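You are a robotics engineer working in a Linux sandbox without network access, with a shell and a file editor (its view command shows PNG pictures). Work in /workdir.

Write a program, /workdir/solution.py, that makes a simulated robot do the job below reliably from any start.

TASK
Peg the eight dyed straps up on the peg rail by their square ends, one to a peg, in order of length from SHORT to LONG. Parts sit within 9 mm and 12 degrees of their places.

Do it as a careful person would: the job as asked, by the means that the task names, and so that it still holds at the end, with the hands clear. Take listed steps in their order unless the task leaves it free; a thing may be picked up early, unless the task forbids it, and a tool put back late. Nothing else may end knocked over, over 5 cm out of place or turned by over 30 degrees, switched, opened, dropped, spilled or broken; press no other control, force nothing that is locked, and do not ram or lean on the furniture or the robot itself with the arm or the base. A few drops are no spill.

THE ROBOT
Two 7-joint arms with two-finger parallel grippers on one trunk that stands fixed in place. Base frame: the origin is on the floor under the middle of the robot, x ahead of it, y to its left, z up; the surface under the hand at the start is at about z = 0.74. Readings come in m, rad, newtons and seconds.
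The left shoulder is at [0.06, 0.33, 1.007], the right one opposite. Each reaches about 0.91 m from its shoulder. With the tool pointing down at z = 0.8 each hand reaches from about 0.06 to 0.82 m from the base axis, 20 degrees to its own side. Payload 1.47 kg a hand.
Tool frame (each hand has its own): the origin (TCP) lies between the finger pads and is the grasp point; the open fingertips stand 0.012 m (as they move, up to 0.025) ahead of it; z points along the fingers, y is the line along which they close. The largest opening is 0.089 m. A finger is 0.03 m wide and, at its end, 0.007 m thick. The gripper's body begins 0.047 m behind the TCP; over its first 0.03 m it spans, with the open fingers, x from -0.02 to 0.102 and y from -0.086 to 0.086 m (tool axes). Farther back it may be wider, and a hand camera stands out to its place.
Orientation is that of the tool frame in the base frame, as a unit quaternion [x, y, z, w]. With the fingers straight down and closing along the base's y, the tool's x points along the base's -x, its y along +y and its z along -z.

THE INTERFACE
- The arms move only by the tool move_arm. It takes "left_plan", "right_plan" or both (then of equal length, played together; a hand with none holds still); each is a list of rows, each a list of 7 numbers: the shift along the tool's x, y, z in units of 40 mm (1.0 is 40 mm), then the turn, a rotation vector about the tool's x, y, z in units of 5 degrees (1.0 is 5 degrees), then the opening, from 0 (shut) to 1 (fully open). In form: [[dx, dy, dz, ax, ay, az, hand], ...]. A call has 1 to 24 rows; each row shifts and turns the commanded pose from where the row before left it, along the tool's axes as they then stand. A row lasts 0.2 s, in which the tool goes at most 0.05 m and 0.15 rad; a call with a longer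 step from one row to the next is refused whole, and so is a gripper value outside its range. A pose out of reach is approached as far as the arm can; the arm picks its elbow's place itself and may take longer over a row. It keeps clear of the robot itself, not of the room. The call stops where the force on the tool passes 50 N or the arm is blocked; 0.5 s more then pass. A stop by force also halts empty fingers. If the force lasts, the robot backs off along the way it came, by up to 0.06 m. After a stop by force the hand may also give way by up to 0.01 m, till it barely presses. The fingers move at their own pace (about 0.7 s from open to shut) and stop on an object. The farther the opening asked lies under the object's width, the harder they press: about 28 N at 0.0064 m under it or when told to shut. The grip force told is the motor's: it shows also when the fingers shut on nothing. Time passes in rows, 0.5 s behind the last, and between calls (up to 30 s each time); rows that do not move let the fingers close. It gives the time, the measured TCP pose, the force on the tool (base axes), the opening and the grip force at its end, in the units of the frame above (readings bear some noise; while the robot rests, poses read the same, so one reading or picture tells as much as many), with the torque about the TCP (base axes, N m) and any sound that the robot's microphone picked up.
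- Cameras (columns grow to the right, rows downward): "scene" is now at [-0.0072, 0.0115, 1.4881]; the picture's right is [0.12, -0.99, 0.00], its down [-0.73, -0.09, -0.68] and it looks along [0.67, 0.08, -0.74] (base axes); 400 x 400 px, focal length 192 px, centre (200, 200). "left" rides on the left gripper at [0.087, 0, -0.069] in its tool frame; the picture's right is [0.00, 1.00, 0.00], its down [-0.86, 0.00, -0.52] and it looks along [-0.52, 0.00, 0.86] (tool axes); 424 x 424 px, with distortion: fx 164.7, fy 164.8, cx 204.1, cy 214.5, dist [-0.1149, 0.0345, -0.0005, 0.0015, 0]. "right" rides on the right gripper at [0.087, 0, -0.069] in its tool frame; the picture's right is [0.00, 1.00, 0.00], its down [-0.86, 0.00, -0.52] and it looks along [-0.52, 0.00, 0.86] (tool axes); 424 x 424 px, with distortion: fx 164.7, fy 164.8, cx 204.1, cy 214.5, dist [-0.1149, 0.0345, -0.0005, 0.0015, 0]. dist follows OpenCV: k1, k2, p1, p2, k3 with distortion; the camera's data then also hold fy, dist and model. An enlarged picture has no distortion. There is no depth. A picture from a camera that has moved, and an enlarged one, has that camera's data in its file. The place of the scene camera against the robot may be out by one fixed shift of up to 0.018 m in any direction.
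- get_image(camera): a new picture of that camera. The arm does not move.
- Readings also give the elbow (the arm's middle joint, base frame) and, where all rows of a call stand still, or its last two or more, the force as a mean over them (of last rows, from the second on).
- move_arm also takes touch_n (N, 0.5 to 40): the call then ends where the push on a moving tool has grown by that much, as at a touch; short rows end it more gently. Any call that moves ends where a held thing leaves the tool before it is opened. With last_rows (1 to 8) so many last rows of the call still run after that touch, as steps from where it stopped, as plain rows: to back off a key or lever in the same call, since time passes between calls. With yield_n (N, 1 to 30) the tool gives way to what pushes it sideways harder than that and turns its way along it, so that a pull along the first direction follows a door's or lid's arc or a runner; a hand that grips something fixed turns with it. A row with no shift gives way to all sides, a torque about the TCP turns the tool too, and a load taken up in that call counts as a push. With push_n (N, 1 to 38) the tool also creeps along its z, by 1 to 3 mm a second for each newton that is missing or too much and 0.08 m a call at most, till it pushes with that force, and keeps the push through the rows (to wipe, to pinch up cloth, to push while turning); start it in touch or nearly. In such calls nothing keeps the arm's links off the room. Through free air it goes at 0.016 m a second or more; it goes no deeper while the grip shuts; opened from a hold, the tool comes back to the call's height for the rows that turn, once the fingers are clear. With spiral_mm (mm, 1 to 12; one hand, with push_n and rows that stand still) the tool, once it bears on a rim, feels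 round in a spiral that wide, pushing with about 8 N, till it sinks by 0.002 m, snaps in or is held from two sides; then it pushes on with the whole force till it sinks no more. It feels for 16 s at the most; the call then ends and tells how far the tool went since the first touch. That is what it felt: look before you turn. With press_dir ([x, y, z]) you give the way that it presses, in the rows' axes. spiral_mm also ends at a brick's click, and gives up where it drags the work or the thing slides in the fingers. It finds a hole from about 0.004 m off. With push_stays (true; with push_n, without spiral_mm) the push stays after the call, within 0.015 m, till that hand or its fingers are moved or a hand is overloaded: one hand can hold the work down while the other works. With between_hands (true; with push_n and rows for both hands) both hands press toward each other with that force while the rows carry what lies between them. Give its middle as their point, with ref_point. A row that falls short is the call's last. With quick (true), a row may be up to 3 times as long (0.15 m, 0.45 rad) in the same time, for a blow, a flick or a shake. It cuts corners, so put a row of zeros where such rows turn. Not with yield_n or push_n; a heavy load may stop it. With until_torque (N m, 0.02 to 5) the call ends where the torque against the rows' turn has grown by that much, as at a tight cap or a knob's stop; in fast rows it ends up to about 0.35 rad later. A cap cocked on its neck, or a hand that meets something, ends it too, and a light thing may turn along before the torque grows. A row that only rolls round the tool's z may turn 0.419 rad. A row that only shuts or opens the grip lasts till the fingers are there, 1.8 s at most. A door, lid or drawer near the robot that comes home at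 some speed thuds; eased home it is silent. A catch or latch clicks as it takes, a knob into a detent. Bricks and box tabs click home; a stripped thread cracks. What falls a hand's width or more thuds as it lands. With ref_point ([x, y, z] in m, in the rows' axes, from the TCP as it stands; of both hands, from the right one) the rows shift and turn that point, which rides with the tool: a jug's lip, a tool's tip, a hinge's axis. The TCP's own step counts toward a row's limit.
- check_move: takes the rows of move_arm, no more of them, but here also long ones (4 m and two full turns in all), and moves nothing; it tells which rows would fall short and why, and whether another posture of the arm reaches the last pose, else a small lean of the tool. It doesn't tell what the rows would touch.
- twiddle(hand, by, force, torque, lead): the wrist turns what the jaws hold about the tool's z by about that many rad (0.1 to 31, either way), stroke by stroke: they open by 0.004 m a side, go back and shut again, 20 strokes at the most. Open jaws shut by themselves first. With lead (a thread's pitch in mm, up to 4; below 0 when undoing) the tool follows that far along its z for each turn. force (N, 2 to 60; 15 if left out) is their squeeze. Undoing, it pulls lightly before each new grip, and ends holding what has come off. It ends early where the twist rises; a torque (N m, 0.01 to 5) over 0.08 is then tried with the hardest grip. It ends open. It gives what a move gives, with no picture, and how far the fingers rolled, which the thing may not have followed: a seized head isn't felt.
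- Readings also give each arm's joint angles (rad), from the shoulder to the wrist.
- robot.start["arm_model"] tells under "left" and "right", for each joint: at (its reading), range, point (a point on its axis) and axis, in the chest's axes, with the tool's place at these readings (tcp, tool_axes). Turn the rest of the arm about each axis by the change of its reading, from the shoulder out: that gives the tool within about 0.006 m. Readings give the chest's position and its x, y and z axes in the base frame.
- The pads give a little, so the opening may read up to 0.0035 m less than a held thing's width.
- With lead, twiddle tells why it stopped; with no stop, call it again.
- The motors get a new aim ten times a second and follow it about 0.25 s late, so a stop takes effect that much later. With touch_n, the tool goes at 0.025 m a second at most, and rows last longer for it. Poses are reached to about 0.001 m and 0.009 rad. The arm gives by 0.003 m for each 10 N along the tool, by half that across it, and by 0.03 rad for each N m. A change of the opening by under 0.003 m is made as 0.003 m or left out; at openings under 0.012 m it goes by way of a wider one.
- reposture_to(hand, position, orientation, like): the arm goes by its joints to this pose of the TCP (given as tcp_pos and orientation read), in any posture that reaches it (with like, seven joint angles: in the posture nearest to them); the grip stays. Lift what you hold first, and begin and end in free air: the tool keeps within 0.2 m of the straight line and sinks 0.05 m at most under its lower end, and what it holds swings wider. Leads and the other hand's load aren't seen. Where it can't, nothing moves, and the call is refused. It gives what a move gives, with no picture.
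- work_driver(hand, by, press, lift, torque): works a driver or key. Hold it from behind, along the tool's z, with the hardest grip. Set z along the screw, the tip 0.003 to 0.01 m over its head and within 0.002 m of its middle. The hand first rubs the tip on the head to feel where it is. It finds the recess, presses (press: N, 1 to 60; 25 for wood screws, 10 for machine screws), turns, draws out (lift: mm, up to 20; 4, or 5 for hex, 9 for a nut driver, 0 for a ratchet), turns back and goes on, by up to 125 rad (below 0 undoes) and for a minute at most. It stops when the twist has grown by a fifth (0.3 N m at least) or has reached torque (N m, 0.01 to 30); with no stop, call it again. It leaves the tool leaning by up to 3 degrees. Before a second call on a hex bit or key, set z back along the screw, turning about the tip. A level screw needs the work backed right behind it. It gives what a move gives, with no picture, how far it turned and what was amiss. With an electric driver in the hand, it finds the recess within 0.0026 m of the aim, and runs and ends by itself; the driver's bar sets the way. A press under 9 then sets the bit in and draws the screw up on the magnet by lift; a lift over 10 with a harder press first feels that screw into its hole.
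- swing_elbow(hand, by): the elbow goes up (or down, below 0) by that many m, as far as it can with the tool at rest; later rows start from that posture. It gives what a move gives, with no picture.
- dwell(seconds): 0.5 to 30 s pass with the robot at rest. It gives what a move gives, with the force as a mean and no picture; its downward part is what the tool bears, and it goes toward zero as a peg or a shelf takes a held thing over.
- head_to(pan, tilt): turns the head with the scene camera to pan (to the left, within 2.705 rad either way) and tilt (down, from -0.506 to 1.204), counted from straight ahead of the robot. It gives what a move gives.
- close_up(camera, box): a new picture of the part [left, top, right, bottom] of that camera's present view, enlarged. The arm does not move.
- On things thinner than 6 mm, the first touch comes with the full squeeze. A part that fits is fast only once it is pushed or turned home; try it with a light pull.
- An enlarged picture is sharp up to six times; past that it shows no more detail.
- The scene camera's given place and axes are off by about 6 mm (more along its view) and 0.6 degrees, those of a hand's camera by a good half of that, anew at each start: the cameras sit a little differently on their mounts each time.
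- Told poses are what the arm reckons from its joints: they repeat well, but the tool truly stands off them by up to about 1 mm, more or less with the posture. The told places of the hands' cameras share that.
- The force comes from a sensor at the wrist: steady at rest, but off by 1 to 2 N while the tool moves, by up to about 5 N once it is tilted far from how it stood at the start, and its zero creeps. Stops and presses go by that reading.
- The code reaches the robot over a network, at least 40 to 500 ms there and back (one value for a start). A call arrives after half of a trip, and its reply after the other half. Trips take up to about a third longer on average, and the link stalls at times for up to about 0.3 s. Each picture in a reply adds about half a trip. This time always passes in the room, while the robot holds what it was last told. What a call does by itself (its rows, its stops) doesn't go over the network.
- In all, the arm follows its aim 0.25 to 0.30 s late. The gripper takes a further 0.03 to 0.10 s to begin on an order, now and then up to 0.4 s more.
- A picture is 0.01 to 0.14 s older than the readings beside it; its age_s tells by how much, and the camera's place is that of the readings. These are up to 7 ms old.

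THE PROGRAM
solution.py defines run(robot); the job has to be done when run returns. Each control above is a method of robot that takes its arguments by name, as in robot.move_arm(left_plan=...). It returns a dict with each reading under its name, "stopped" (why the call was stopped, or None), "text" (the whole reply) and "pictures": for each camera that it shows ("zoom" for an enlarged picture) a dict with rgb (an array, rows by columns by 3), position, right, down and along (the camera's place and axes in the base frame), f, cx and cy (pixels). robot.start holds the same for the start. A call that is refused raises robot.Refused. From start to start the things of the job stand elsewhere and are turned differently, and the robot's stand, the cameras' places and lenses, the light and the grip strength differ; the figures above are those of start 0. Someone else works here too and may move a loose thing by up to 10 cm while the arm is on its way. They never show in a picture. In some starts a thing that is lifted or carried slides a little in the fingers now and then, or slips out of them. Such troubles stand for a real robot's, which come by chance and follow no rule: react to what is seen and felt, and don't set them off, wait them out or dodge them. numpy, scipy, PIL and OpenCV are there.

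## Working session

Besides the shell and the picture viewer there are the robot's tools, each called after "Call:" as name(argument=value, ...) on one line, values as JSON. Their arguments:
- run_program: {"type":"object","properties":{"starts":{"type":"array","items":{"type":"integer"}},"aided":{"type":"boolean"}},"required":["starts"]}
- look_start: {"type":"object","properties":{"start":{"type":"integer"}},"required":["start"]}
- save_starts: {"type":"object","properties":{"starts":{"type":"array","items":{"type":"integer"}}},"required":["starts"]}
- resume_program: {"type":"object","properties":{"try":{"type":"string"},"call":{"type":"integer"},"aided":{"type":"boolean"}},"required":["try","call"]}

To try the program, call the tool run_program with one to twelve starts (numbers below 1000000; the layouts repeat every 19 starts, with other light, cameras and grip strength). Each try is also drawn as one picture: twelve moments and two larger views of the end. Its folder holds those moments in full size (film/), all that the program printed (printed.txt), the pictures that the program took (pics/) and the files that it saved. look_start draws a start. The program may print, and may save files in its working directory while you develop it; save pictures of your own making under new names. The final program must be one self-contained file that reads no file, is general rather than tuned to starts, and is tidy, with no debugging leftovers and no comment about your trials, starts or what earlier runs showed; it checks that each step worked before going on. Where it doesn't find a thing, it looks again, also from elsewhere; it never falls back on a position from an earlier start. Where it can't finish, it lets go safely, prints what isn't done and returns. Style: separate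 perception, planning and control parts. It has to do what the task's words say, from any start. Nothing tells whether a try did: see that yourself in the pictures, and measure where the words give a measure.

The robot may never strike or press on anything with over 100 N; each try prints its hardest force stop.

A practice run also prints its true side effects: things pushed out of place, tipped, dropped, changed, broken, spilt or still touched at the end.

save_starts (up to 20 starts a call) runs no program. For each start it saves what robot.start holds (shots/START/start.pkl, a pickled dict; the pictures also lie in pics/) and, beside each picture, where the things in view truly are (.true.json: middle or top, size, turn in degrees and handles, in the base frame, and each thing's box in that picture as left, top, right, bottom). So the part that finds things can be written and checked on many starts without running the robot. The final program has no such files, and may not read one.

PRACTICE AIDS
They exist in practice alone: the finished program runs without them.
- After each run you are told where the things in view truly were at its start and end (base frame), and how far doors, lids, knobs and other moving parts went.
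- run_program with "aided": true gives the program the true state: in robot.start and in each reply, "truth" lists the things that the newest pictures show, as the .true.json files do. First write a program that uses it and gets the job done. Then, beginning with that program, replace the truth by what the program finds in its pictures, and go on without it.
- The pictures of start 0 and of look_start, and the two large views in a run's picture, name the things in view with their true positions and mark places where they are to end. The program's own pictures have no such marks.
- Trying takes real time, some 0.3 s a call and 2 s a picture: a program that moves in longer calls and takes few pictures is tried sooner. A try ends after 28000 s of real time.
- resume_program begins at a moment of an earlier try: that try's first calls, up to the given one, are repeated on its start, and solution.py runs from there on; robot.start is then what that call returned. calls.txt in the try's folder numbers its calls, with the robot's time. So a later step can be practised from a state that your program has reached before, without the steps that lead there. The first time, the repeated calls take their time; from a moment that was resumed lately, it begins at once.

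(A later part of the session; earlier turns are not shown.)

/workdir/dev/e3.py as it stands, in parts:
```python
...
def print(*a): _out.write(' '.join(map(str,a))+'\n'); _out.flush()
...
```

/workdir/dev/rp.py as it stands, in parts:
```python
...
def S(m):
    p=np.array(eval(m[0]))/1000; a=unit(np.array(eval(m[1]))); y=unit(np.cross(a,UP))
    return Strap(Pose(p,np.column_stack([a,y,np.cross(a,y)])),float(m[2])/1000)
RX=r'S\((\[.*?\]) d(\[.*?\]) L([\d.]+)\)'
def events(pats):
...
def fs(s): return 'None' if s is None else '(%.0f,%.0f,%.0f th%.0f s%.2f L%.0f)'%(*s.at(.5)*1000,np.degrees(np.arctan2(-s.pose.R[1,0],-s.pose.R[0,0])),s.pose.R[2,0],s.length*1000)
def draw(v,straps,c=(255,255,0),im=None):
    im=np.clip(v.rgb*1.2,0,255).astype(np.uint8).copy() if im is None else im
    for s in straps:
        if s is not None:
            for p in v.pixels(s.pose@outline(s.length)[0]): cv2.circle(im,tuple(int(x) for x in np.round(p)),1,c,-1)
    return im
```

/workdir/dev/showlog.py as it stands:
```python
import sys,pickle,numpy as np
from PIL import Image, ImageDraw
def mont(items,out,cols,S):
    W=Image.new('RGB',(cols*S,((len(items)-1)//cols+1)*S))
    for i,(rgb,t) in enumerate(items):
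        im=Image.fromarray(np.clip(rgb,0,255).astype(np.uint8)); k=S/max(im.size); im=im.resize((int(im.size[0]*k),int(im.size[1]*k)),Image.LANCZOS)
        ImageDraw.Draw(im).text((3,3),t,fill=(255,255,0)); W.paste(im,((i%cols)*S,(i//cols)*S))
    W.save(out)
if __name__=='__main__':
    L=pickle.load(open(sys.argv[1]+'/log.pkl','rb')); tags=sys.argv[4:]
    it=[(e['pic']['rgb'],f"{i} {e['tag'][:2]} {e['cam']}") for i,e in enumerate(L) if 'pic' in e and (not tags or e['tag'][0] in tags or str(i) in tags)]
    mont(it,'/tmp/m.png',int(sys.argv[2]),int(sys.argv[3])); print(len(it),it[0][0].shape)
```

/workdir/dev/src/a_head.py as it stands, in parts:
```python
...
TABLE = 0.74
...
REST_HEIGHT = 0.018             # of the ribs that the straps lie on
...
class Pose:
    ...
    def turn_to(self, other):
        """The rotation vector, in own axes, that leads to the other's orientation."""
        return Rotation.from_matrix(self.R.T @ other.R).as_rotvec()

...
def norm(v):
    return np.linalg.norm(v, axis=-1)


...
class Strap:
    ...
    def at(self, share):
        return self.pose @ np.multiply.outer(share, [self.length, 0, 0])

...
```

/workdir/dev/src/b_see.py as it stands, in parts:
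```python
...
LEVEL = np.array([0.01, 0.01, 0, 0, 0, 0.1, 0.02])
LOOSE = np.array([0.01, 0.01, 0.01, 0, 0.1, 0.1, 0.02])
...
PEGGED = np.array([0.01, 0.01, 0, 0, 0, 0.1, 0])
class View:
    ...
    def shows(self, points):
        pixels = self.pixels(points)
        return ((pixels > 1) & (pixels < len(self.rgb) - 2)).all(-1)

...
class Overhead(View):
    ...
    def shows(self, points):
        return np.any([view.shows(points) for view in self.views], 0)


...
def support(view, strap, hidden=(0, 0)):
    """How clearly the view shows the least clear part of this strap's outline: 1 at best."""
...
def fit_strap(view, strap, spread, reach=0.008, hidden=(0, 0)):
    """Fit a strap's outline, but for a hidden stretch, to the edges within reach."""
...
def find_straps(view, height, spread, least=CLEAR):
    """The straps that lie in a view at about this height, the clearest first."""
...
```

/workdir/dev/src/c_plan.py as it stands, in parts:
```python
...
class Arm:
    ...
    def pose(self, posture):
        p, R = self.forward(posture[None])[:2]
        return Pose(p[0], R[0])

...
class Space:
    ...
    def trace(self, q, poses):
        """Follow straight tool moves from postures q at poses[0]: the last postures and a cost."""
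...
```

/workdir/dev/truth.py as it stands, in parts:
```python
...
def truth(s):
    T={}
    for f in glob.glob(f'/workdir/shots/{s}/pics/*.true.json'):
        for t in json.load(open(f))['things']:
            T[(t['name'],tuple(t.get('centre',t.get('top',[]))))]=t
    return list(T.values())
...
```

```bash
cd /workdir; cat dev/rp.py; cat dev/p20.py; cat dev/m2.py; for s in 3 33; do echo; echo START $s; grep -E '^(>|=|SET|FAULT|     S|pic .* survey)' runs/037_start$s/trace.txt | awk '/FAULT/{f=1} f' | grep -v 'hangs.*L1[0-5].*True' | cut -c1-150 | head -64; done
```

```text
import glob,pickle,re,sys
exec(''.join(open(f).read() for f in sorted(glob.glob('/workdir/dev/src/[a-e]_*.py'))))
from showlog import mont
def S(m):
    p=np.array(eval(m[0]))/1000; a=unit(np.array(eval(m[1]))); y=unit(np.cross(a,UP))
    return Strap(Pose(p,np.column_stack([a,y,np.cross(a,y)])),float(m[2])/1000)
RX=r'S\((\[.*?\]) d(\[.*?\]) L([\d.]+)\)'
def events(pats):
    for d in sorted(sum([glob.glob('/workdir/runs/'+p) for p in pats],[])):
        L=pickle.load(open(d+'/log.pkl','rb')); pics=[]; name=d.split('/')[-1].replace('start',''); k=0
        V=lambda i: View(L[i]['pic'],Pose(L[i]['cor']))
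        for l in open(d+'/trace.txt'):
            if l.startswith('pic'):
                pic=int(l.split()[1]); pics=pics+[pic] if 'scan_table' in l else []
            elif l.startswith('===== survey'): k=0
            elif l.startswith('> fit_rail') and '-> Rail' in l:
                m=re.search(r'-> Rail\((\[.*\]) (.*)\)',l); rail=Rail(turned(z=np.radians(float(m[2]))).moved(eval(m[1])))
            elif l.startswith('> scan_table'):
                ah,span={2:(-0.11,0.8),6:(-0.1,1.3),4:(-0.095,0.86)}[len(pics)]
                yield 'scan',f'{name}#{pics[0]}',(lambda pics=pics,ah=ah,span=span:Overhead([V(i) for i in pics],np.r_[rail.pose.p[:2],0.761]+rail.shift(ah),span)),k; pics=[]; k+=1
            elif l.startswith('> find_lying'):
                m=re.findall(RX,l); yield 'lying',f'{name}#{pic}',V(pic),[S(x) for x in m]
            elif l.startswith('> hangs'):
                m=re.findall(RX,l)[0]; yield 'hangs',f'{name}#{pic}',V(pic),(Strap(Pose(np.array(eval(m[0]))/1000,rail.seat(0).R),float(m[2])/1000),'True' in l)
def fs(s): return 'None' if s is None else '(%.0f,%.0f,%.0f th%.0f s%.2f L%.0f)'%(*s.at(.5)*1000,np.degrees(np.arctan2(-s.pose.R[1,0],-s.pose.R[0,0])),s.pose.R[2,0],s.length*1000)
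def draw(v,straps,c=(255,255,0),im=None):
    im=np.clip(v.rgb*1.2,0,255).astype(np.uint8).copy() if im is None else im
    for s in straps:
        if s is not None:
            for p in v.pixels(s.pose@outline(s.length)[0]): cv2.circle(im,tuple(int(x) for x in np.round(p)),1,c,-1)
    return im
from rp import *
A=[];H=[]
for kind,name,v,x in events(sys.argv[1:]):
    if kind=='lying':
        r=find_lying(v,x[0]); old=x[1] if len(x)>1 else None
        if r: A.append((round(float(support(v,r)),2),name))
        if (r is None)!=(old is None) or (r and norm(r.at([0,1])-old.at([0,1])).max()>0.004): print('DIFF',name,fs(x[0]),fs(old),fs(r))
    if kind=='hangs':
        e=x[0]; sp=PEGGED*np.r_[v.shows(e.at(1.06)),np.ones(6)]; s=fit_strap(v,e,sp,0.01,(-1,0.035))
        H.append((x[1],round(float(support(v,s,(-1,0.035))),2),name))
print(sorted(A)[:8]); print(sorted(h for h in H if h[0])[:8]); print(sorted(h for h in H if not h[0])[-5:])
import sys,pickle,glob
sys.path.insert(0,'/workdir/dev')
from showlog import mont
it=[]
for a in sys.argv[3:]:
    if not a.isdigit(): L=pickle.load(open(glob.glob('/workdir/runs/'+a)[0]+'/log.pkl','rb')); n=a
    else: e=L[int(a)]; it.append((e['pic']['rgb'],f"{n} {a} {e['tag'][0]} {e['cam']}"))
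mont(it,'/tmp/m.png',int(sys.argv[1]),int(sys.argv[2]))

START 3
FAULT slip
SETBACK bring the strap is not seen in the hand
===== survey _
pic 31 survey scene
> hangs S([679.5, -31.8, 1011.7] d[0.0, 0.0, -1.0] L171.2) -> False
> scan_table scene -> 
     S([724.9, 96.0, 759.5] d[-0.999, -0.048, 0.0] L200.5)
     S([726.6, -111.7, 759.5] d[-0.999, -0.044, 0.0] L187.3)
     S([736.8, -7.5, 759.5] d[-1.0, -0.03, 0.0] L217.0)
     S([835.8, -30.1, 741.5] d[-0.879, 0.478, 0.0] L170.2)
> survey -> None
===== approach _ 4
> approach 4 -> None
===== drag _ 4
SETBACK drag the strap lies out of reach
===== survey _
pic 34 survey scene
> hangs S([679.5, -31.8, 1011.7] d[0.0, 0.0, -1.0] L171.2) -> False
> scan_table scene -> 
     S([724.8, 95.9, 759.5] d[-0.999, -0.048, 0.0] L200.4)
     S([726.5, -111.7, 759.5] d[-0.999, -0.044, 0.0] L187.1)
     S([736.8, -7.5, 759.5] d[-1.0, -0.031, 0.0] L216.9)
     S([835.7, -30.2, 741.5] d[-0.878, 0.478, 0.0] L170.3)
> survey -> None
===== approach _ 4
> approach 4 -> None
===== drag _ 4
SETBACK drag the strap lies out of reach
===== survey _
pic 37 survey scene
> hangs S([679.5, -31.8, 1011.7] d[0.0, 0.0, -1.0] L171.2) -> False
> scan_table scene -> 
     S([725.0, 96.0, 759.5] d[-0.999, -0.048, 0.0] L200.6)
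     S([726.6, -111.7, 759.5] d[-0.999, -0.044, 0.0] L187.2)
     S([736.8, -7.5, 759.5] d[-1.0, -0.03, 0.0] L217.0)
     S([835.7, -30.2, 741.5] d[-0.878, 0.479, 0.0] L170.2)
> survey -> None
===== approach _ 4
> approach 4 -> None
===== drag _ 4
SETBACK drag the strap lies out of reach
===== survey _
pic 40 survey scene
> hangs S([679.5, -31.8, 1011.7] d[0.0, 0.0, -1.0] L171.2) -> False
> scan_table scene -> 
     S([724.8, 96.0, 759.5] d[-0.999, -0.049, 0.0] L200.4)
     S([726.6, -111.7, 759.5] d[-0.999, -0.044, 0.0] L187.2)
     S([736.8, -7.5, 759.5] d[-1.0, -0.03, 0.0] L216.9)
     S([835.8, -30.1, 741.5] d[-0.878, 0.478, 0.0] L170.4)
> survey -> None
===== approach _ 5
> find_lying S([726.6, -111.7, 759.5] d[-0.999, -0.044, 0.0] L186.9) -> S([718.8, -113.3, 759.5] d[-0.999, -0.039, 0.0] L182.4)
> approach 5 -> left 0.085 15 rev=False peg=True
> find_held [0.6005, -0.093, 0.9354] S([630.2, -92.6, 1021.5] d[-0.157, -0.002, -0.988] L182.4) -> S([630.2, -92.6, 1021.5] d[-0.157, -0.002, -0.988] 
> find_held [0.6157, -0.0927, 0.8985] S([645.4, -92.1, 984.6] d[-0.157, -0.004, -0.988] L182.4) -> S([645.4, -92.1, 984.6] d[-0.157, -0.004, -0.988] L
> open_peg right [0.6408, -0.1003, 1.0678] -> -0.0004
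> find_held [0.6622, -0.0918, 0.9216] S([677.8, -91.2, 1011.4] d[0.003, -0.004, -1.0] L182.4) -> S([677.8, -91.2, 1011.4] d[0.003, -0.004, -1.0] L182.
> hangs S([679.8, -91.8, 1011.7] d[0.0, 0.0, -1.0] L182.4) -> True
> bring 5 left 0.085 15 rev=False peg=True -> None
===== approach _ 6
> find_lying S([724.8, 96.0, 759.5] d[-0.999, -0.049, 0.0] L200.7) -> S([717.2, 94.7, 759.5] d[-0.999, -0.039, 0.0] L195.5)
> approach 6 -> left 0.092 22 rev=False peg=True
FAULT slip
SETBACK bring the strap is not seen in the hand

START 33
FAULT slip
> find_held [0.7286, -0.0289, 0.9092] S([742.4, -29.1, 986.4] d[0.002, -0.0, -1.0] L170.5) -> S([742.5, -29.1, 918.2] d[0.002, -0.0, -1.0] L170.5)
> find_held [0.7286, -0.0289, 0.9092] S([742.5, -29.1, 918.2] d[0.002, -0.0, -1.0] L170.5) -> S([742.5, -29.1, 918.2] d[0.002, -0.0, -1.0] L170.5)
SETBACK bring the left arm was stopped: stopped (left hand): the held thing left the tool; the commanded pose is now the measured one
===== survey _
pic 32 survey scene
> hangs S([777.3, -30.0, 1013.1] d[0.0, -0.0, -1.0] L170.4) -> False
> scan_table scene -> 
     S([729.0, 59.5, 759.5] d[-0.995, 0.097, 0.0] L200.3)
     S([727.4, -44.9, 759.5] d[-0.995, 0.096, 0.0] L217.2)
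     S([703.1, -147.5, 759.5] d[-0.995, 0.098, 0.0] L187.5)
     S([766.1, 172.6, 759.5] d[-0.997, -0.082, 0.0] L139.7)
> survey -> None
===== approach _ 4
> find_lying S([766.1, 172.6, 759.5] d[-0.997, -0.082, 0.0] L170.4) -> None
> find_lying S([766.1, 172.6, 759.5] d[-0.997, -0.082, 0.0] L170.4) -> None
SETBACK approach the strap no longer lies where it was seen
===== survey _
pic 37 survey scene
> hangs S([777.3, -30.0, 1013.1] d[0.0, -0.0, -1.0] L170.4) -> False
> scan_table scene -> 
     S([729.0, 59.4, 759.5] d[-0.995, 0.096, 0.0] L200.3)
     S([727.4, -44.9, 759.5] d[-0.995, 0.096, 0.0] L217.1)
     S([703.1, -147.5, 759.5] d[-0.995, 0.098, 0.0] L187.5)
     S([865.1, 150.6, 741.5] d[-0.97, -0.244, 0.0] L169.9)
> survey -> None
===== approach _ 4
> approach 4 -> None
===== drag _ 4
> drag 4 -> None
===== survey _
pic 40 survey scene
> hangs S([777.3, -30.0, 1013.1] d[0.0, -0.0, -1.0] L170.4) -> False
> scan_table scene -> 
     S([729.1, 59.5, 759.5] d[-0.995, 0.096, 0.0] L200.4)
     S([727.5, -44.9, 759.5] d[-0.995, 0.096, 0.0] L217.1)
     S([703.2, -147.5, 759.5] d[-0.995, 0.098, 0.0] L187.9)
     S([859.4, 135.9, 741.5] d[-0.989, -0.145, 0.0] L170.2)
> survey -> None
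===== approach _ 4
> find_lying S([859.4, 135.9, 741.5] d[-0.989, -0.145, 0.0] L170.4) -> S([858.7, 137.7, 741.5] d[-0.991, -0.133, 0.0] L170.9)
> approach 4 -> right 0.132 20 rev=False peg=False
SETBACK bring no room for the hand at the strap
===== survey _
pic 44 survey scene
> hangs S([777.3, -30.0, 1013.1] d[0.0, -0.0, -1.0] L170.4) -> False
> scan_table scene -> 
     S([729.0, 59.5, 759.5] d[-0.995, 0.096, 0.0] L200.4)
     S([727.4, -44.9, 759.5] d[-0.995, 0.096, 0.0] L217.2)
     S([703.1, -147.5, 759.5] d[-0.995, 0.098, 0.0] L187.5)
     S([859.4, 135.9, 741.5] d[-0.989, -0.145, 0.0] L170.2)
> survey -> None
===== approach _ 4
> find_lying S([859.4, 135.9, 741.5] d[-0.989, -0.145, 0.0] L170.4) -> S([859.2, 137.9, 741.5] d[-0.991, -0.134, 0.0] L171.3)
> approach 4 -> right 0.132 20 rev=False peg=False
SETBACK bring no room for the hand at the strap
===== survey _
pic 48 survey scene
> hangs S([777.3, -30.0, 1013.1] d[0.0, -0.0, -1.0] L170.4) -> False
> scan_table scene -> 
     S([729.0, 59.4, 759.5] d[-0.995, 0.097, 0.0] L200.3)
     S([727.4, -44.9, 759.5] d[-0.995, 0.096, 0.0] L217.2)
     S([703.2, -147.5, 759.5] d[-0.995, 0.098, 0.0] L187.6)
     S([859.4, 135.9, 741.5] d[-0.989, -0.145, 0.0] L170.2)
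```

```bash
cd /workdir/dev; grep -E '^(>|=|SET|FAULT|     S|pic .* (survey|see_ly))' ../runs/037_start33/trace.txt | grep -v 'hangs.*L1.*True' | tail -42 | cut -c1-150; cat > p23.py <<'EOF'
from rp import *
it=[];last={}
for kind,name,v,x in events(sys.argv[1:]):
    if kind=='hangs':
        e=x[0]; sp=PEGGED*np.r_[v.shows(e.at(1.06)),np.ones(6)]; s=fit_strap(v,e,sp,0.01,(-1,0.035))
        n,p=name.split('#')
        if n not in last or last[n][0]!=p: last[n]=(p,v,[])
        last[n][2].append((s,round(float(support(v,s,(-1,0.035))),2),round(1000*float(norm(s.at(.5)-e.at(.5)))),round(float(np.degrees(norm(s.pose.turn_to(e.pose)))),1)))
for n,(p,v,r) in last.items():
    print(n,p,[x[1:] for x in r]); it.append((draw(v,[x[0] for x in r]),n))
mont(it,'/tmp/m.png',2,700)
EOF
OMP_NUM_THREADS=1 python3 p23.py '037*'
```

```text
     S([596.1, -46.8, 759.5] d[0.772, -0.635, 0.0] L173.2)
> scan_table right -> 
     S([595.7, -37.2, 759.5] d[0.734, -0.679, 0.0] L185.0)
> survey -> None
===== approach _ 6
pic 381 see_lying left
> find_lying S([606.7, -44.7, 759.5] d[0.715, -0.699, 0.0] L200.2) -> None
pic 382 see_lying left
> find_lying S([606.7, -44.7, 759.5] d[0.715, -0.699, 0.0] L200.2) -> None
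SETBACK approach the strap no longer lies where it was seen
===== survey _
pic 383 survey scene
> hangs S([777.7, -150.0, 1013.1] d[0.0, -0.0, -1.0] L200.2) -> False
> hangs S([776.8, -210.0, 1013.1] d[0.0, -0.0, -1.0] L217.2) -> False
> scan_table scene -> 
     S([606.7, -44.7, 759.5] d[0.716, -0.699, 0.0] L176.4)
> scan_table scene -> 
     S([606.4, -44.6, 759.5] d[0.715, -0.699, 0.0] L175.7)
> scan_table left -> 
     S([595.9, -46.8, 759.5] d[0.77, -0.637, 0.0] L172.4)
> scan_table right -> 
     S([595.6, -37.0, 759.5] d[0.734, -0.679, 0.0] L185.1)
> survey -> None
===== approach _ 6
pic 400 see_lying left
> find_lying S([606.7, -44.7, 759.5] d[0.716, -0.699, 0.0] L200.2) -> None
pic 401 see_lying left
> find_lying S([606.7, -44.7, 759.5] d[0.716, -0.699, 0.0] L200.2) -> None
SETBACK approach the strap no longer lies where it was seen
===== survey _
pic 402 survey scene
> hangs S([777.7, -150.0, 1013.1] d[0.0, -0.0, -1.0] L200.2) -> False
> hangs S([776.8, -210.0, 1013.1] d[0.0, -0.0, -1.0] L217.2) -> False
> scan_table scene -> 
     S([606.7, -44.7, 759.5] d[0.715, -0.699, 0.0] L176.3)
> scan_table scene -> 
     S([606.4, -44.6, 759.5] d[0.715, -0.699, 0.0] L175.9)
> scan_table left -> 
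     S([596.0, -46.4, 759.5] d[0.771, -0.637, 0.0] L173.2)
> scan_table right -> 
     S([595.5, -37.1, 759.5] d[0.733, -0.68, 0.0] L185.0)
> survey -> None
037_3 199 [(0.71, 7, 0.3), (0.76, 6, 0.3), (0.69, 7, 0.2), (0.65, 3, 0.1), (0.01, 6, 6.1), (0.75, 10, 0.1), (0.29, 10, 1.3), (0.71, 11, 0.7)]
037_33 402 [(0.78, 6, 0.3), (0.74, 2, 0.1), (0.73, 3, 0.5), (0.71, 2, 0.7), (0.69, 4, 0.7), (0.8, 7, 0.4), (0.13, 2, 2.9), (0.68, 13, 0.3)]
037_36 69 [(0.68, 2, 0.2), (0.68, 1, 0.3), (0.65, 1, 0.2), (0.69, 1, 0.0), (0.7, 4, 0.0), (0.75, 3, 0.5), (0.7, 3, 0.1), (0.72, 5, 0.1)]
037_6668 111 [(0.71, 1, 0.4), (0.69, 1, 0.3), (0.65, 1, 0.2), (0.6, 1, 0.2), (0.7, 2, 0.6), (0.75, 2, 0.5), (0.15, 2, 1.8), (0.28, 7, 0.2)]
```

View /tmp/m.png

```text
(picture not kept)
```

```bash
cd /workdir/dev; cat > p24.py <<'EOF'
from rp import *
it=[]
for kind,name,v,x in events(sys.argv[1:]):
    if kind=='lying' and len(x)==1 and x[0].length>0.19:
        it.append((name,v,x[0]))
out=[]
for name,v,e in it[:2]+it[6:8]+it[-2:]:
    s=fit_strap(v, fit_strap(v, e, LEVEL, 0.01), LOOSE, 0.004); c=find_straps(v, TABLE + REST_HEIGHT / 2, LOOSE, 0.1)
    print(name,fs(e),'|',[(fs(k),round(float(support(v,k)),2)) for k in [s]+c])
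    out.append((draw(v,c,(0,255,255),draw(v,[s])),name))
mont(out,'/tmp/m.png',3,450)
EOF
OMP_NUM_THREADS=1 python3 p24.py '037*33'; cat truth.py | head -30
```

```text
037_33#87 (654,-111,758 th138 s-0.14 L200) | [('(652,-109,758 th138 s-0.17 L194)', 0.77)]
037_33#88 (654,-111,758 th138 s-0.14 L200) | [('(652,-109,758 th138 s-0.17 L193)', 0.81), ('(539,-120,710 th86 s0.04 L167)', 0.22), ('(218,-17,743 th-6 s0.21 L116)', 0.1)]
037_33#189 (657,-110,758 th142 s-0.14 L200) | [('(645,-102,760 th141 s-0.16 L170)', 0.77)]
037_33#190 (657,-110,758 th142 s-0.14 L200) | [('(644,-101,759 th141 s-0.15 L170)', 0.79), ('(569,230,749 th-75 s0.02 L138)', 0.15)]
037_33#400 (678,-115,760 th136 s0.00 L200) | [('(636,-80,761 th139 s-0.04 L64)', 0.03)]
037_33#401 (678,-115,760 th136 s0.00 L200) | [('(641,-84,761 th139 s-0.09 L93)', -0.03), ('(369,-89,742 th176 s-0.15 L88)', 0.2)]
import json,glob,pickle,sys
def truth(s):
    T={}
    for f in glob.glob(f'/workdir/shots/{s}/pics/*.true.json'):
        for t in json.load(open(f))['things']:
            T[(t['name'],tuple(t.get('centre',t.get('top',[]))))]=t
    return list(T.values())
if __name__=='__main__':
  for s in range(19):
    T=truth(s)
    d=pickle.load(open(f'/workdir/shots/{s}/start.pkl','rb'))
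    print('==',s,d['left_tcp_pos'],d['right_tcp_pos'],d['chest position'],d['head pan, tilt'])
    for t in sorted([t for t in T if 'strap' in t['name']],key=lambda t:-t['centre'][1]): print('  ',t['name'][:8],t['centre'],t['size'],t['yaw'],t['foot_top_z'])
    P=sorted([t for t in T if 'peg' in t['name']],key=lambda t:-t['centre'][1])
    for t in (P[0],P[-1]): print('  ',len(P),t['name'],t['centre'],t['pivot'],t['axis'],t['shut_open'])
    for t in T:
        if 'peg' not in t['name'] and 'strap' not in t['name']: print('  OTHER',t)
```

View /tmp/m.png

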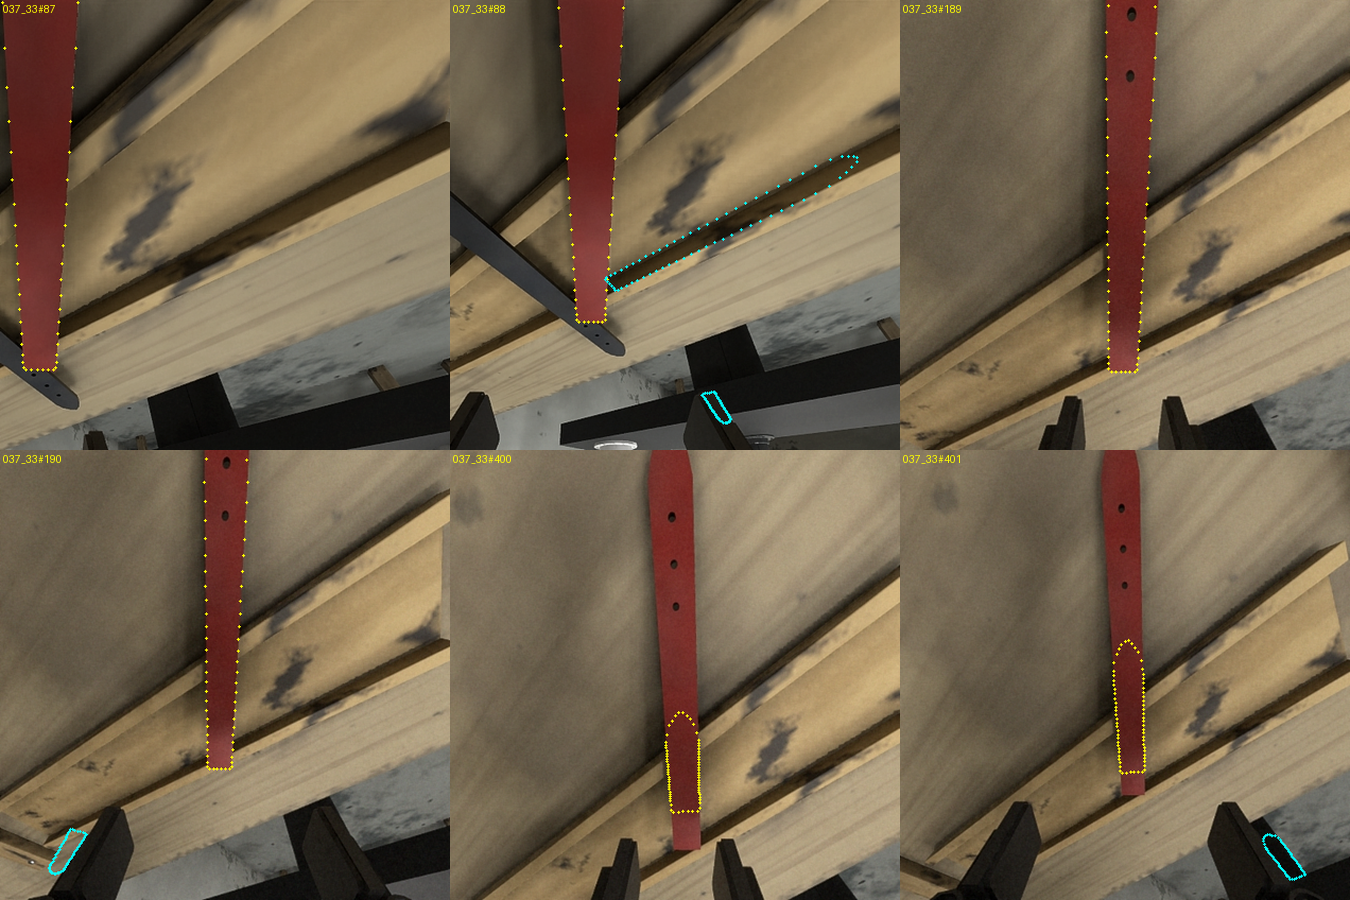

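```bash
cd /workdir/dev; ls ../shots | tr '\n' ' '; ls ../runs | cut -c1-3 | uniq -c | tail -12 | tr '\n' ' '; cat > p25.py <<'EOF'
from rp import *
from truth import truth
for d in sorted(sum([glob.glob('/workdir/runs/'+p) for p in sys.argv[1:]],[])):
    s=int(d.split('start')[-1]); T=sorted([t for t in truth(s%19) if 'strap' in t['name']],key=lambda t:max(t['size']))
    if len(T)<8: print(d,'few'); continue
    try: lines=open(d+'/trace.txt').read().split('\n')
    except: continue
    rows=[];done=set()
    for i,l in enumerate(lines):
        if l.startswith('===== approach'): peg=int(l.split()[-1])
        if l.startswith('> find_lying') and peg not in done and lines[i+1].startswith('> approach'):
            m=[S(x) for x in re.findall(RX,l)]; done.add(peg)
            if len(m)<2: continue
            L=0.11+0.015*peg; c=np.array(T[peg]['centre']); a=m[1].pose.R[:,0]
            if norm(m[1].at(.5)-c)>0.01: continue
            rows.append((-(m[1].at(0)-c)@a-L/2,-(m[1].at(1)-c)@a+L/2,m[0].length-L,float(lines[i+1].split()[6])/1000))
    if rows:
        r=np.array(rows)*1000; f=lambda v:' '.join('%4.1f'%x for x in v[[0,len(v)//2,-2,-1]])
        if len(r)>3: print(d.split('/')[-1].replace('start','').ljust(11),'%2d'%(s%19),'sq',f(r[:,0]),'| pt',f(r[:,1]),'| scanL',f(r[:,2]),'| lean',r[:,3].max())
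EOF
OMP_NUM_THREADS=1 python3 p25.py '03[1-7]*'
```

```text
0 1 10 11 12 13 14 15 16 17 18 2 3 4 5 6 7 8 9      12 026       2 027       3 028      10 029       1 030       1 031       1 032       2 033       2 034      12 035       3 036       4 037 033_2859     9 sq -1.0 -0.9 -0.9 -3.1 | pt -0.2 -0.3 -0.3 -2.5 | scanL  0.0  0.1  0.1 -1.5 | lean 0.0
033_6668    18 sq  1.3  0.1  1.5  0.3 | pt  1.6  0.7  1.7  1.1 | scanL  0.2 -0.2 -1.1  0.4 | lean 0.0
034_2859     9 sq -0.5  0.5 -1.4 -2.7 | pt -0.1  0.5  0.2 -1.4 | scanL -0.2 -1.4 -1.7 -0.1 | lean 8.0
034_6668    18 sq  1.4  1.4  1.4  1.5 | pt  1.3  1.3  1.3  1.1 | scanL  0.0  0.5  0.5 -0.2 | lean 0.0
035_133250   3 sq  0.5  0.0 -0.4  1.9 | pt  0.5 -0.1  1.3  1.2 | scanL -0.8 -0.5 -0.7  0.2 | lean 22.0
035_19000    0 sq  1.3  0.7  0.7  0.5 | pt  1.1  0.7  0.8  0.8 | scanL  0.5 -0.6 -1.0  0.0 | lean 22.0
035_19025    6 sq  0.6  1.1  2.1  3.0 | pt  0.5  0.8  1.5  1.9 | scanL  0.6 -0.2 -0.5  1.1 | lean 0.0
035_19047    9 sq -1.7 -0.9  1.7 -0.5 | pt -1.5 -0.6  1.5  0.3 | scanL  0.0 -0.3 -0.6  0.3 | lean 8.0
035_19060    3 sq  0.5 -0.9 -0.3  1.0 | pt  1.2  0.5  0.3 -0.7 | scanL  0.3 -0.2 -0.2  1.6 | lean 22.0
035_266251   4 sq -0.4  1.1  1.2  1.0 | pt -0.1  0.8  1.2 -0.0 | scanL -0.1  0.7  0.8  1.6 | lean 15.0
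035_399258  11 sq -0.4  0.3  3.4  2.7 | pt -0.3  0.0  1.7  1.0 | scanL  1.4  0.3  0.5  2.4 | lean 22.0
035_532261  14 sq  1.9 -0.3 -0.4  0.0 | pt  1.7  0.3  0.5  1.7 | scanL -0.1  0.4 -0.1  1.1 | lean 22.0
035_665262  15 sq  2.0  0.9 -0.2 -0.3 | pt  2.1  1.2  1.3  1.4 | scanL  0.4  0.2  0.1  1.9 | lean 22.0
035_6668    18 sq  1.9  1.5  0.6 -0.5 | pt  2.2  1.4  0.9  0.5 | scanL  0.1 -1.1 -1.1  0.4 | lean 0.0
035_798265  18 sq  1.6  1.8 -1.2  1.0 | pt  0.8  1.0 -1.9  0.7 | scanL  0.4 -0.5 -0.4  0.6 | lean 0.0
035_931264  17 sq  2.2  0.6  4.6  4.9 | pt  1.6  1.0  3.7  2.9 | scanL -0.5 -1.2 -1.4 -0.3 | lean 8.0
036_11      11 sq  2.8  0.8  0.4  1.3 | pt  1.6  1.7  1.0  1.5 | scanL -0.1 -0.2 -0.6  0.9 | lean 22.0
036_3        3 sq -1.7 -2.4 -0.7 -1.3 | pt  0.1 -0.5  0.8  1.3 | scanL  0.9  1.3  1.0  0.7 | lean 22.0
036_6668    18 sq  1.0  0.7  1.1  0.4 | pt  1.5  1.0  1.8  1.6 | scanL  0.3 -0.5 -1.1  0.4 | lean 0.0
037_3        3 sq -0.2 -0.1 -5.8 -6.8 | pt  1.1  1.4 -1.3 -2.4 | scanL  0.3  1.2  0.7  1.8 | lean 22.0
037_33      14 sq  1.8  2.0  1.5  1.2 | pt  0.6  1.5  1.2  1.4 | scanL  1.4  0.4  0.2  2.2 | lean 22.0
037_36      17 sq  0.7 -1.6 -1.5 -2.7 | pt  0.9 -1.1 -0.4 -1.0 | scanL  0.6 -0.4 -0.6  0.8 | lean 15.0
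037_6668    18 sq  1.4  1.3  0.4  1.5 | pt  1.9  1.4  1.5  1.3 | scanL  0.2 -0.4  0.5 -0.8 | lean 0.0
```

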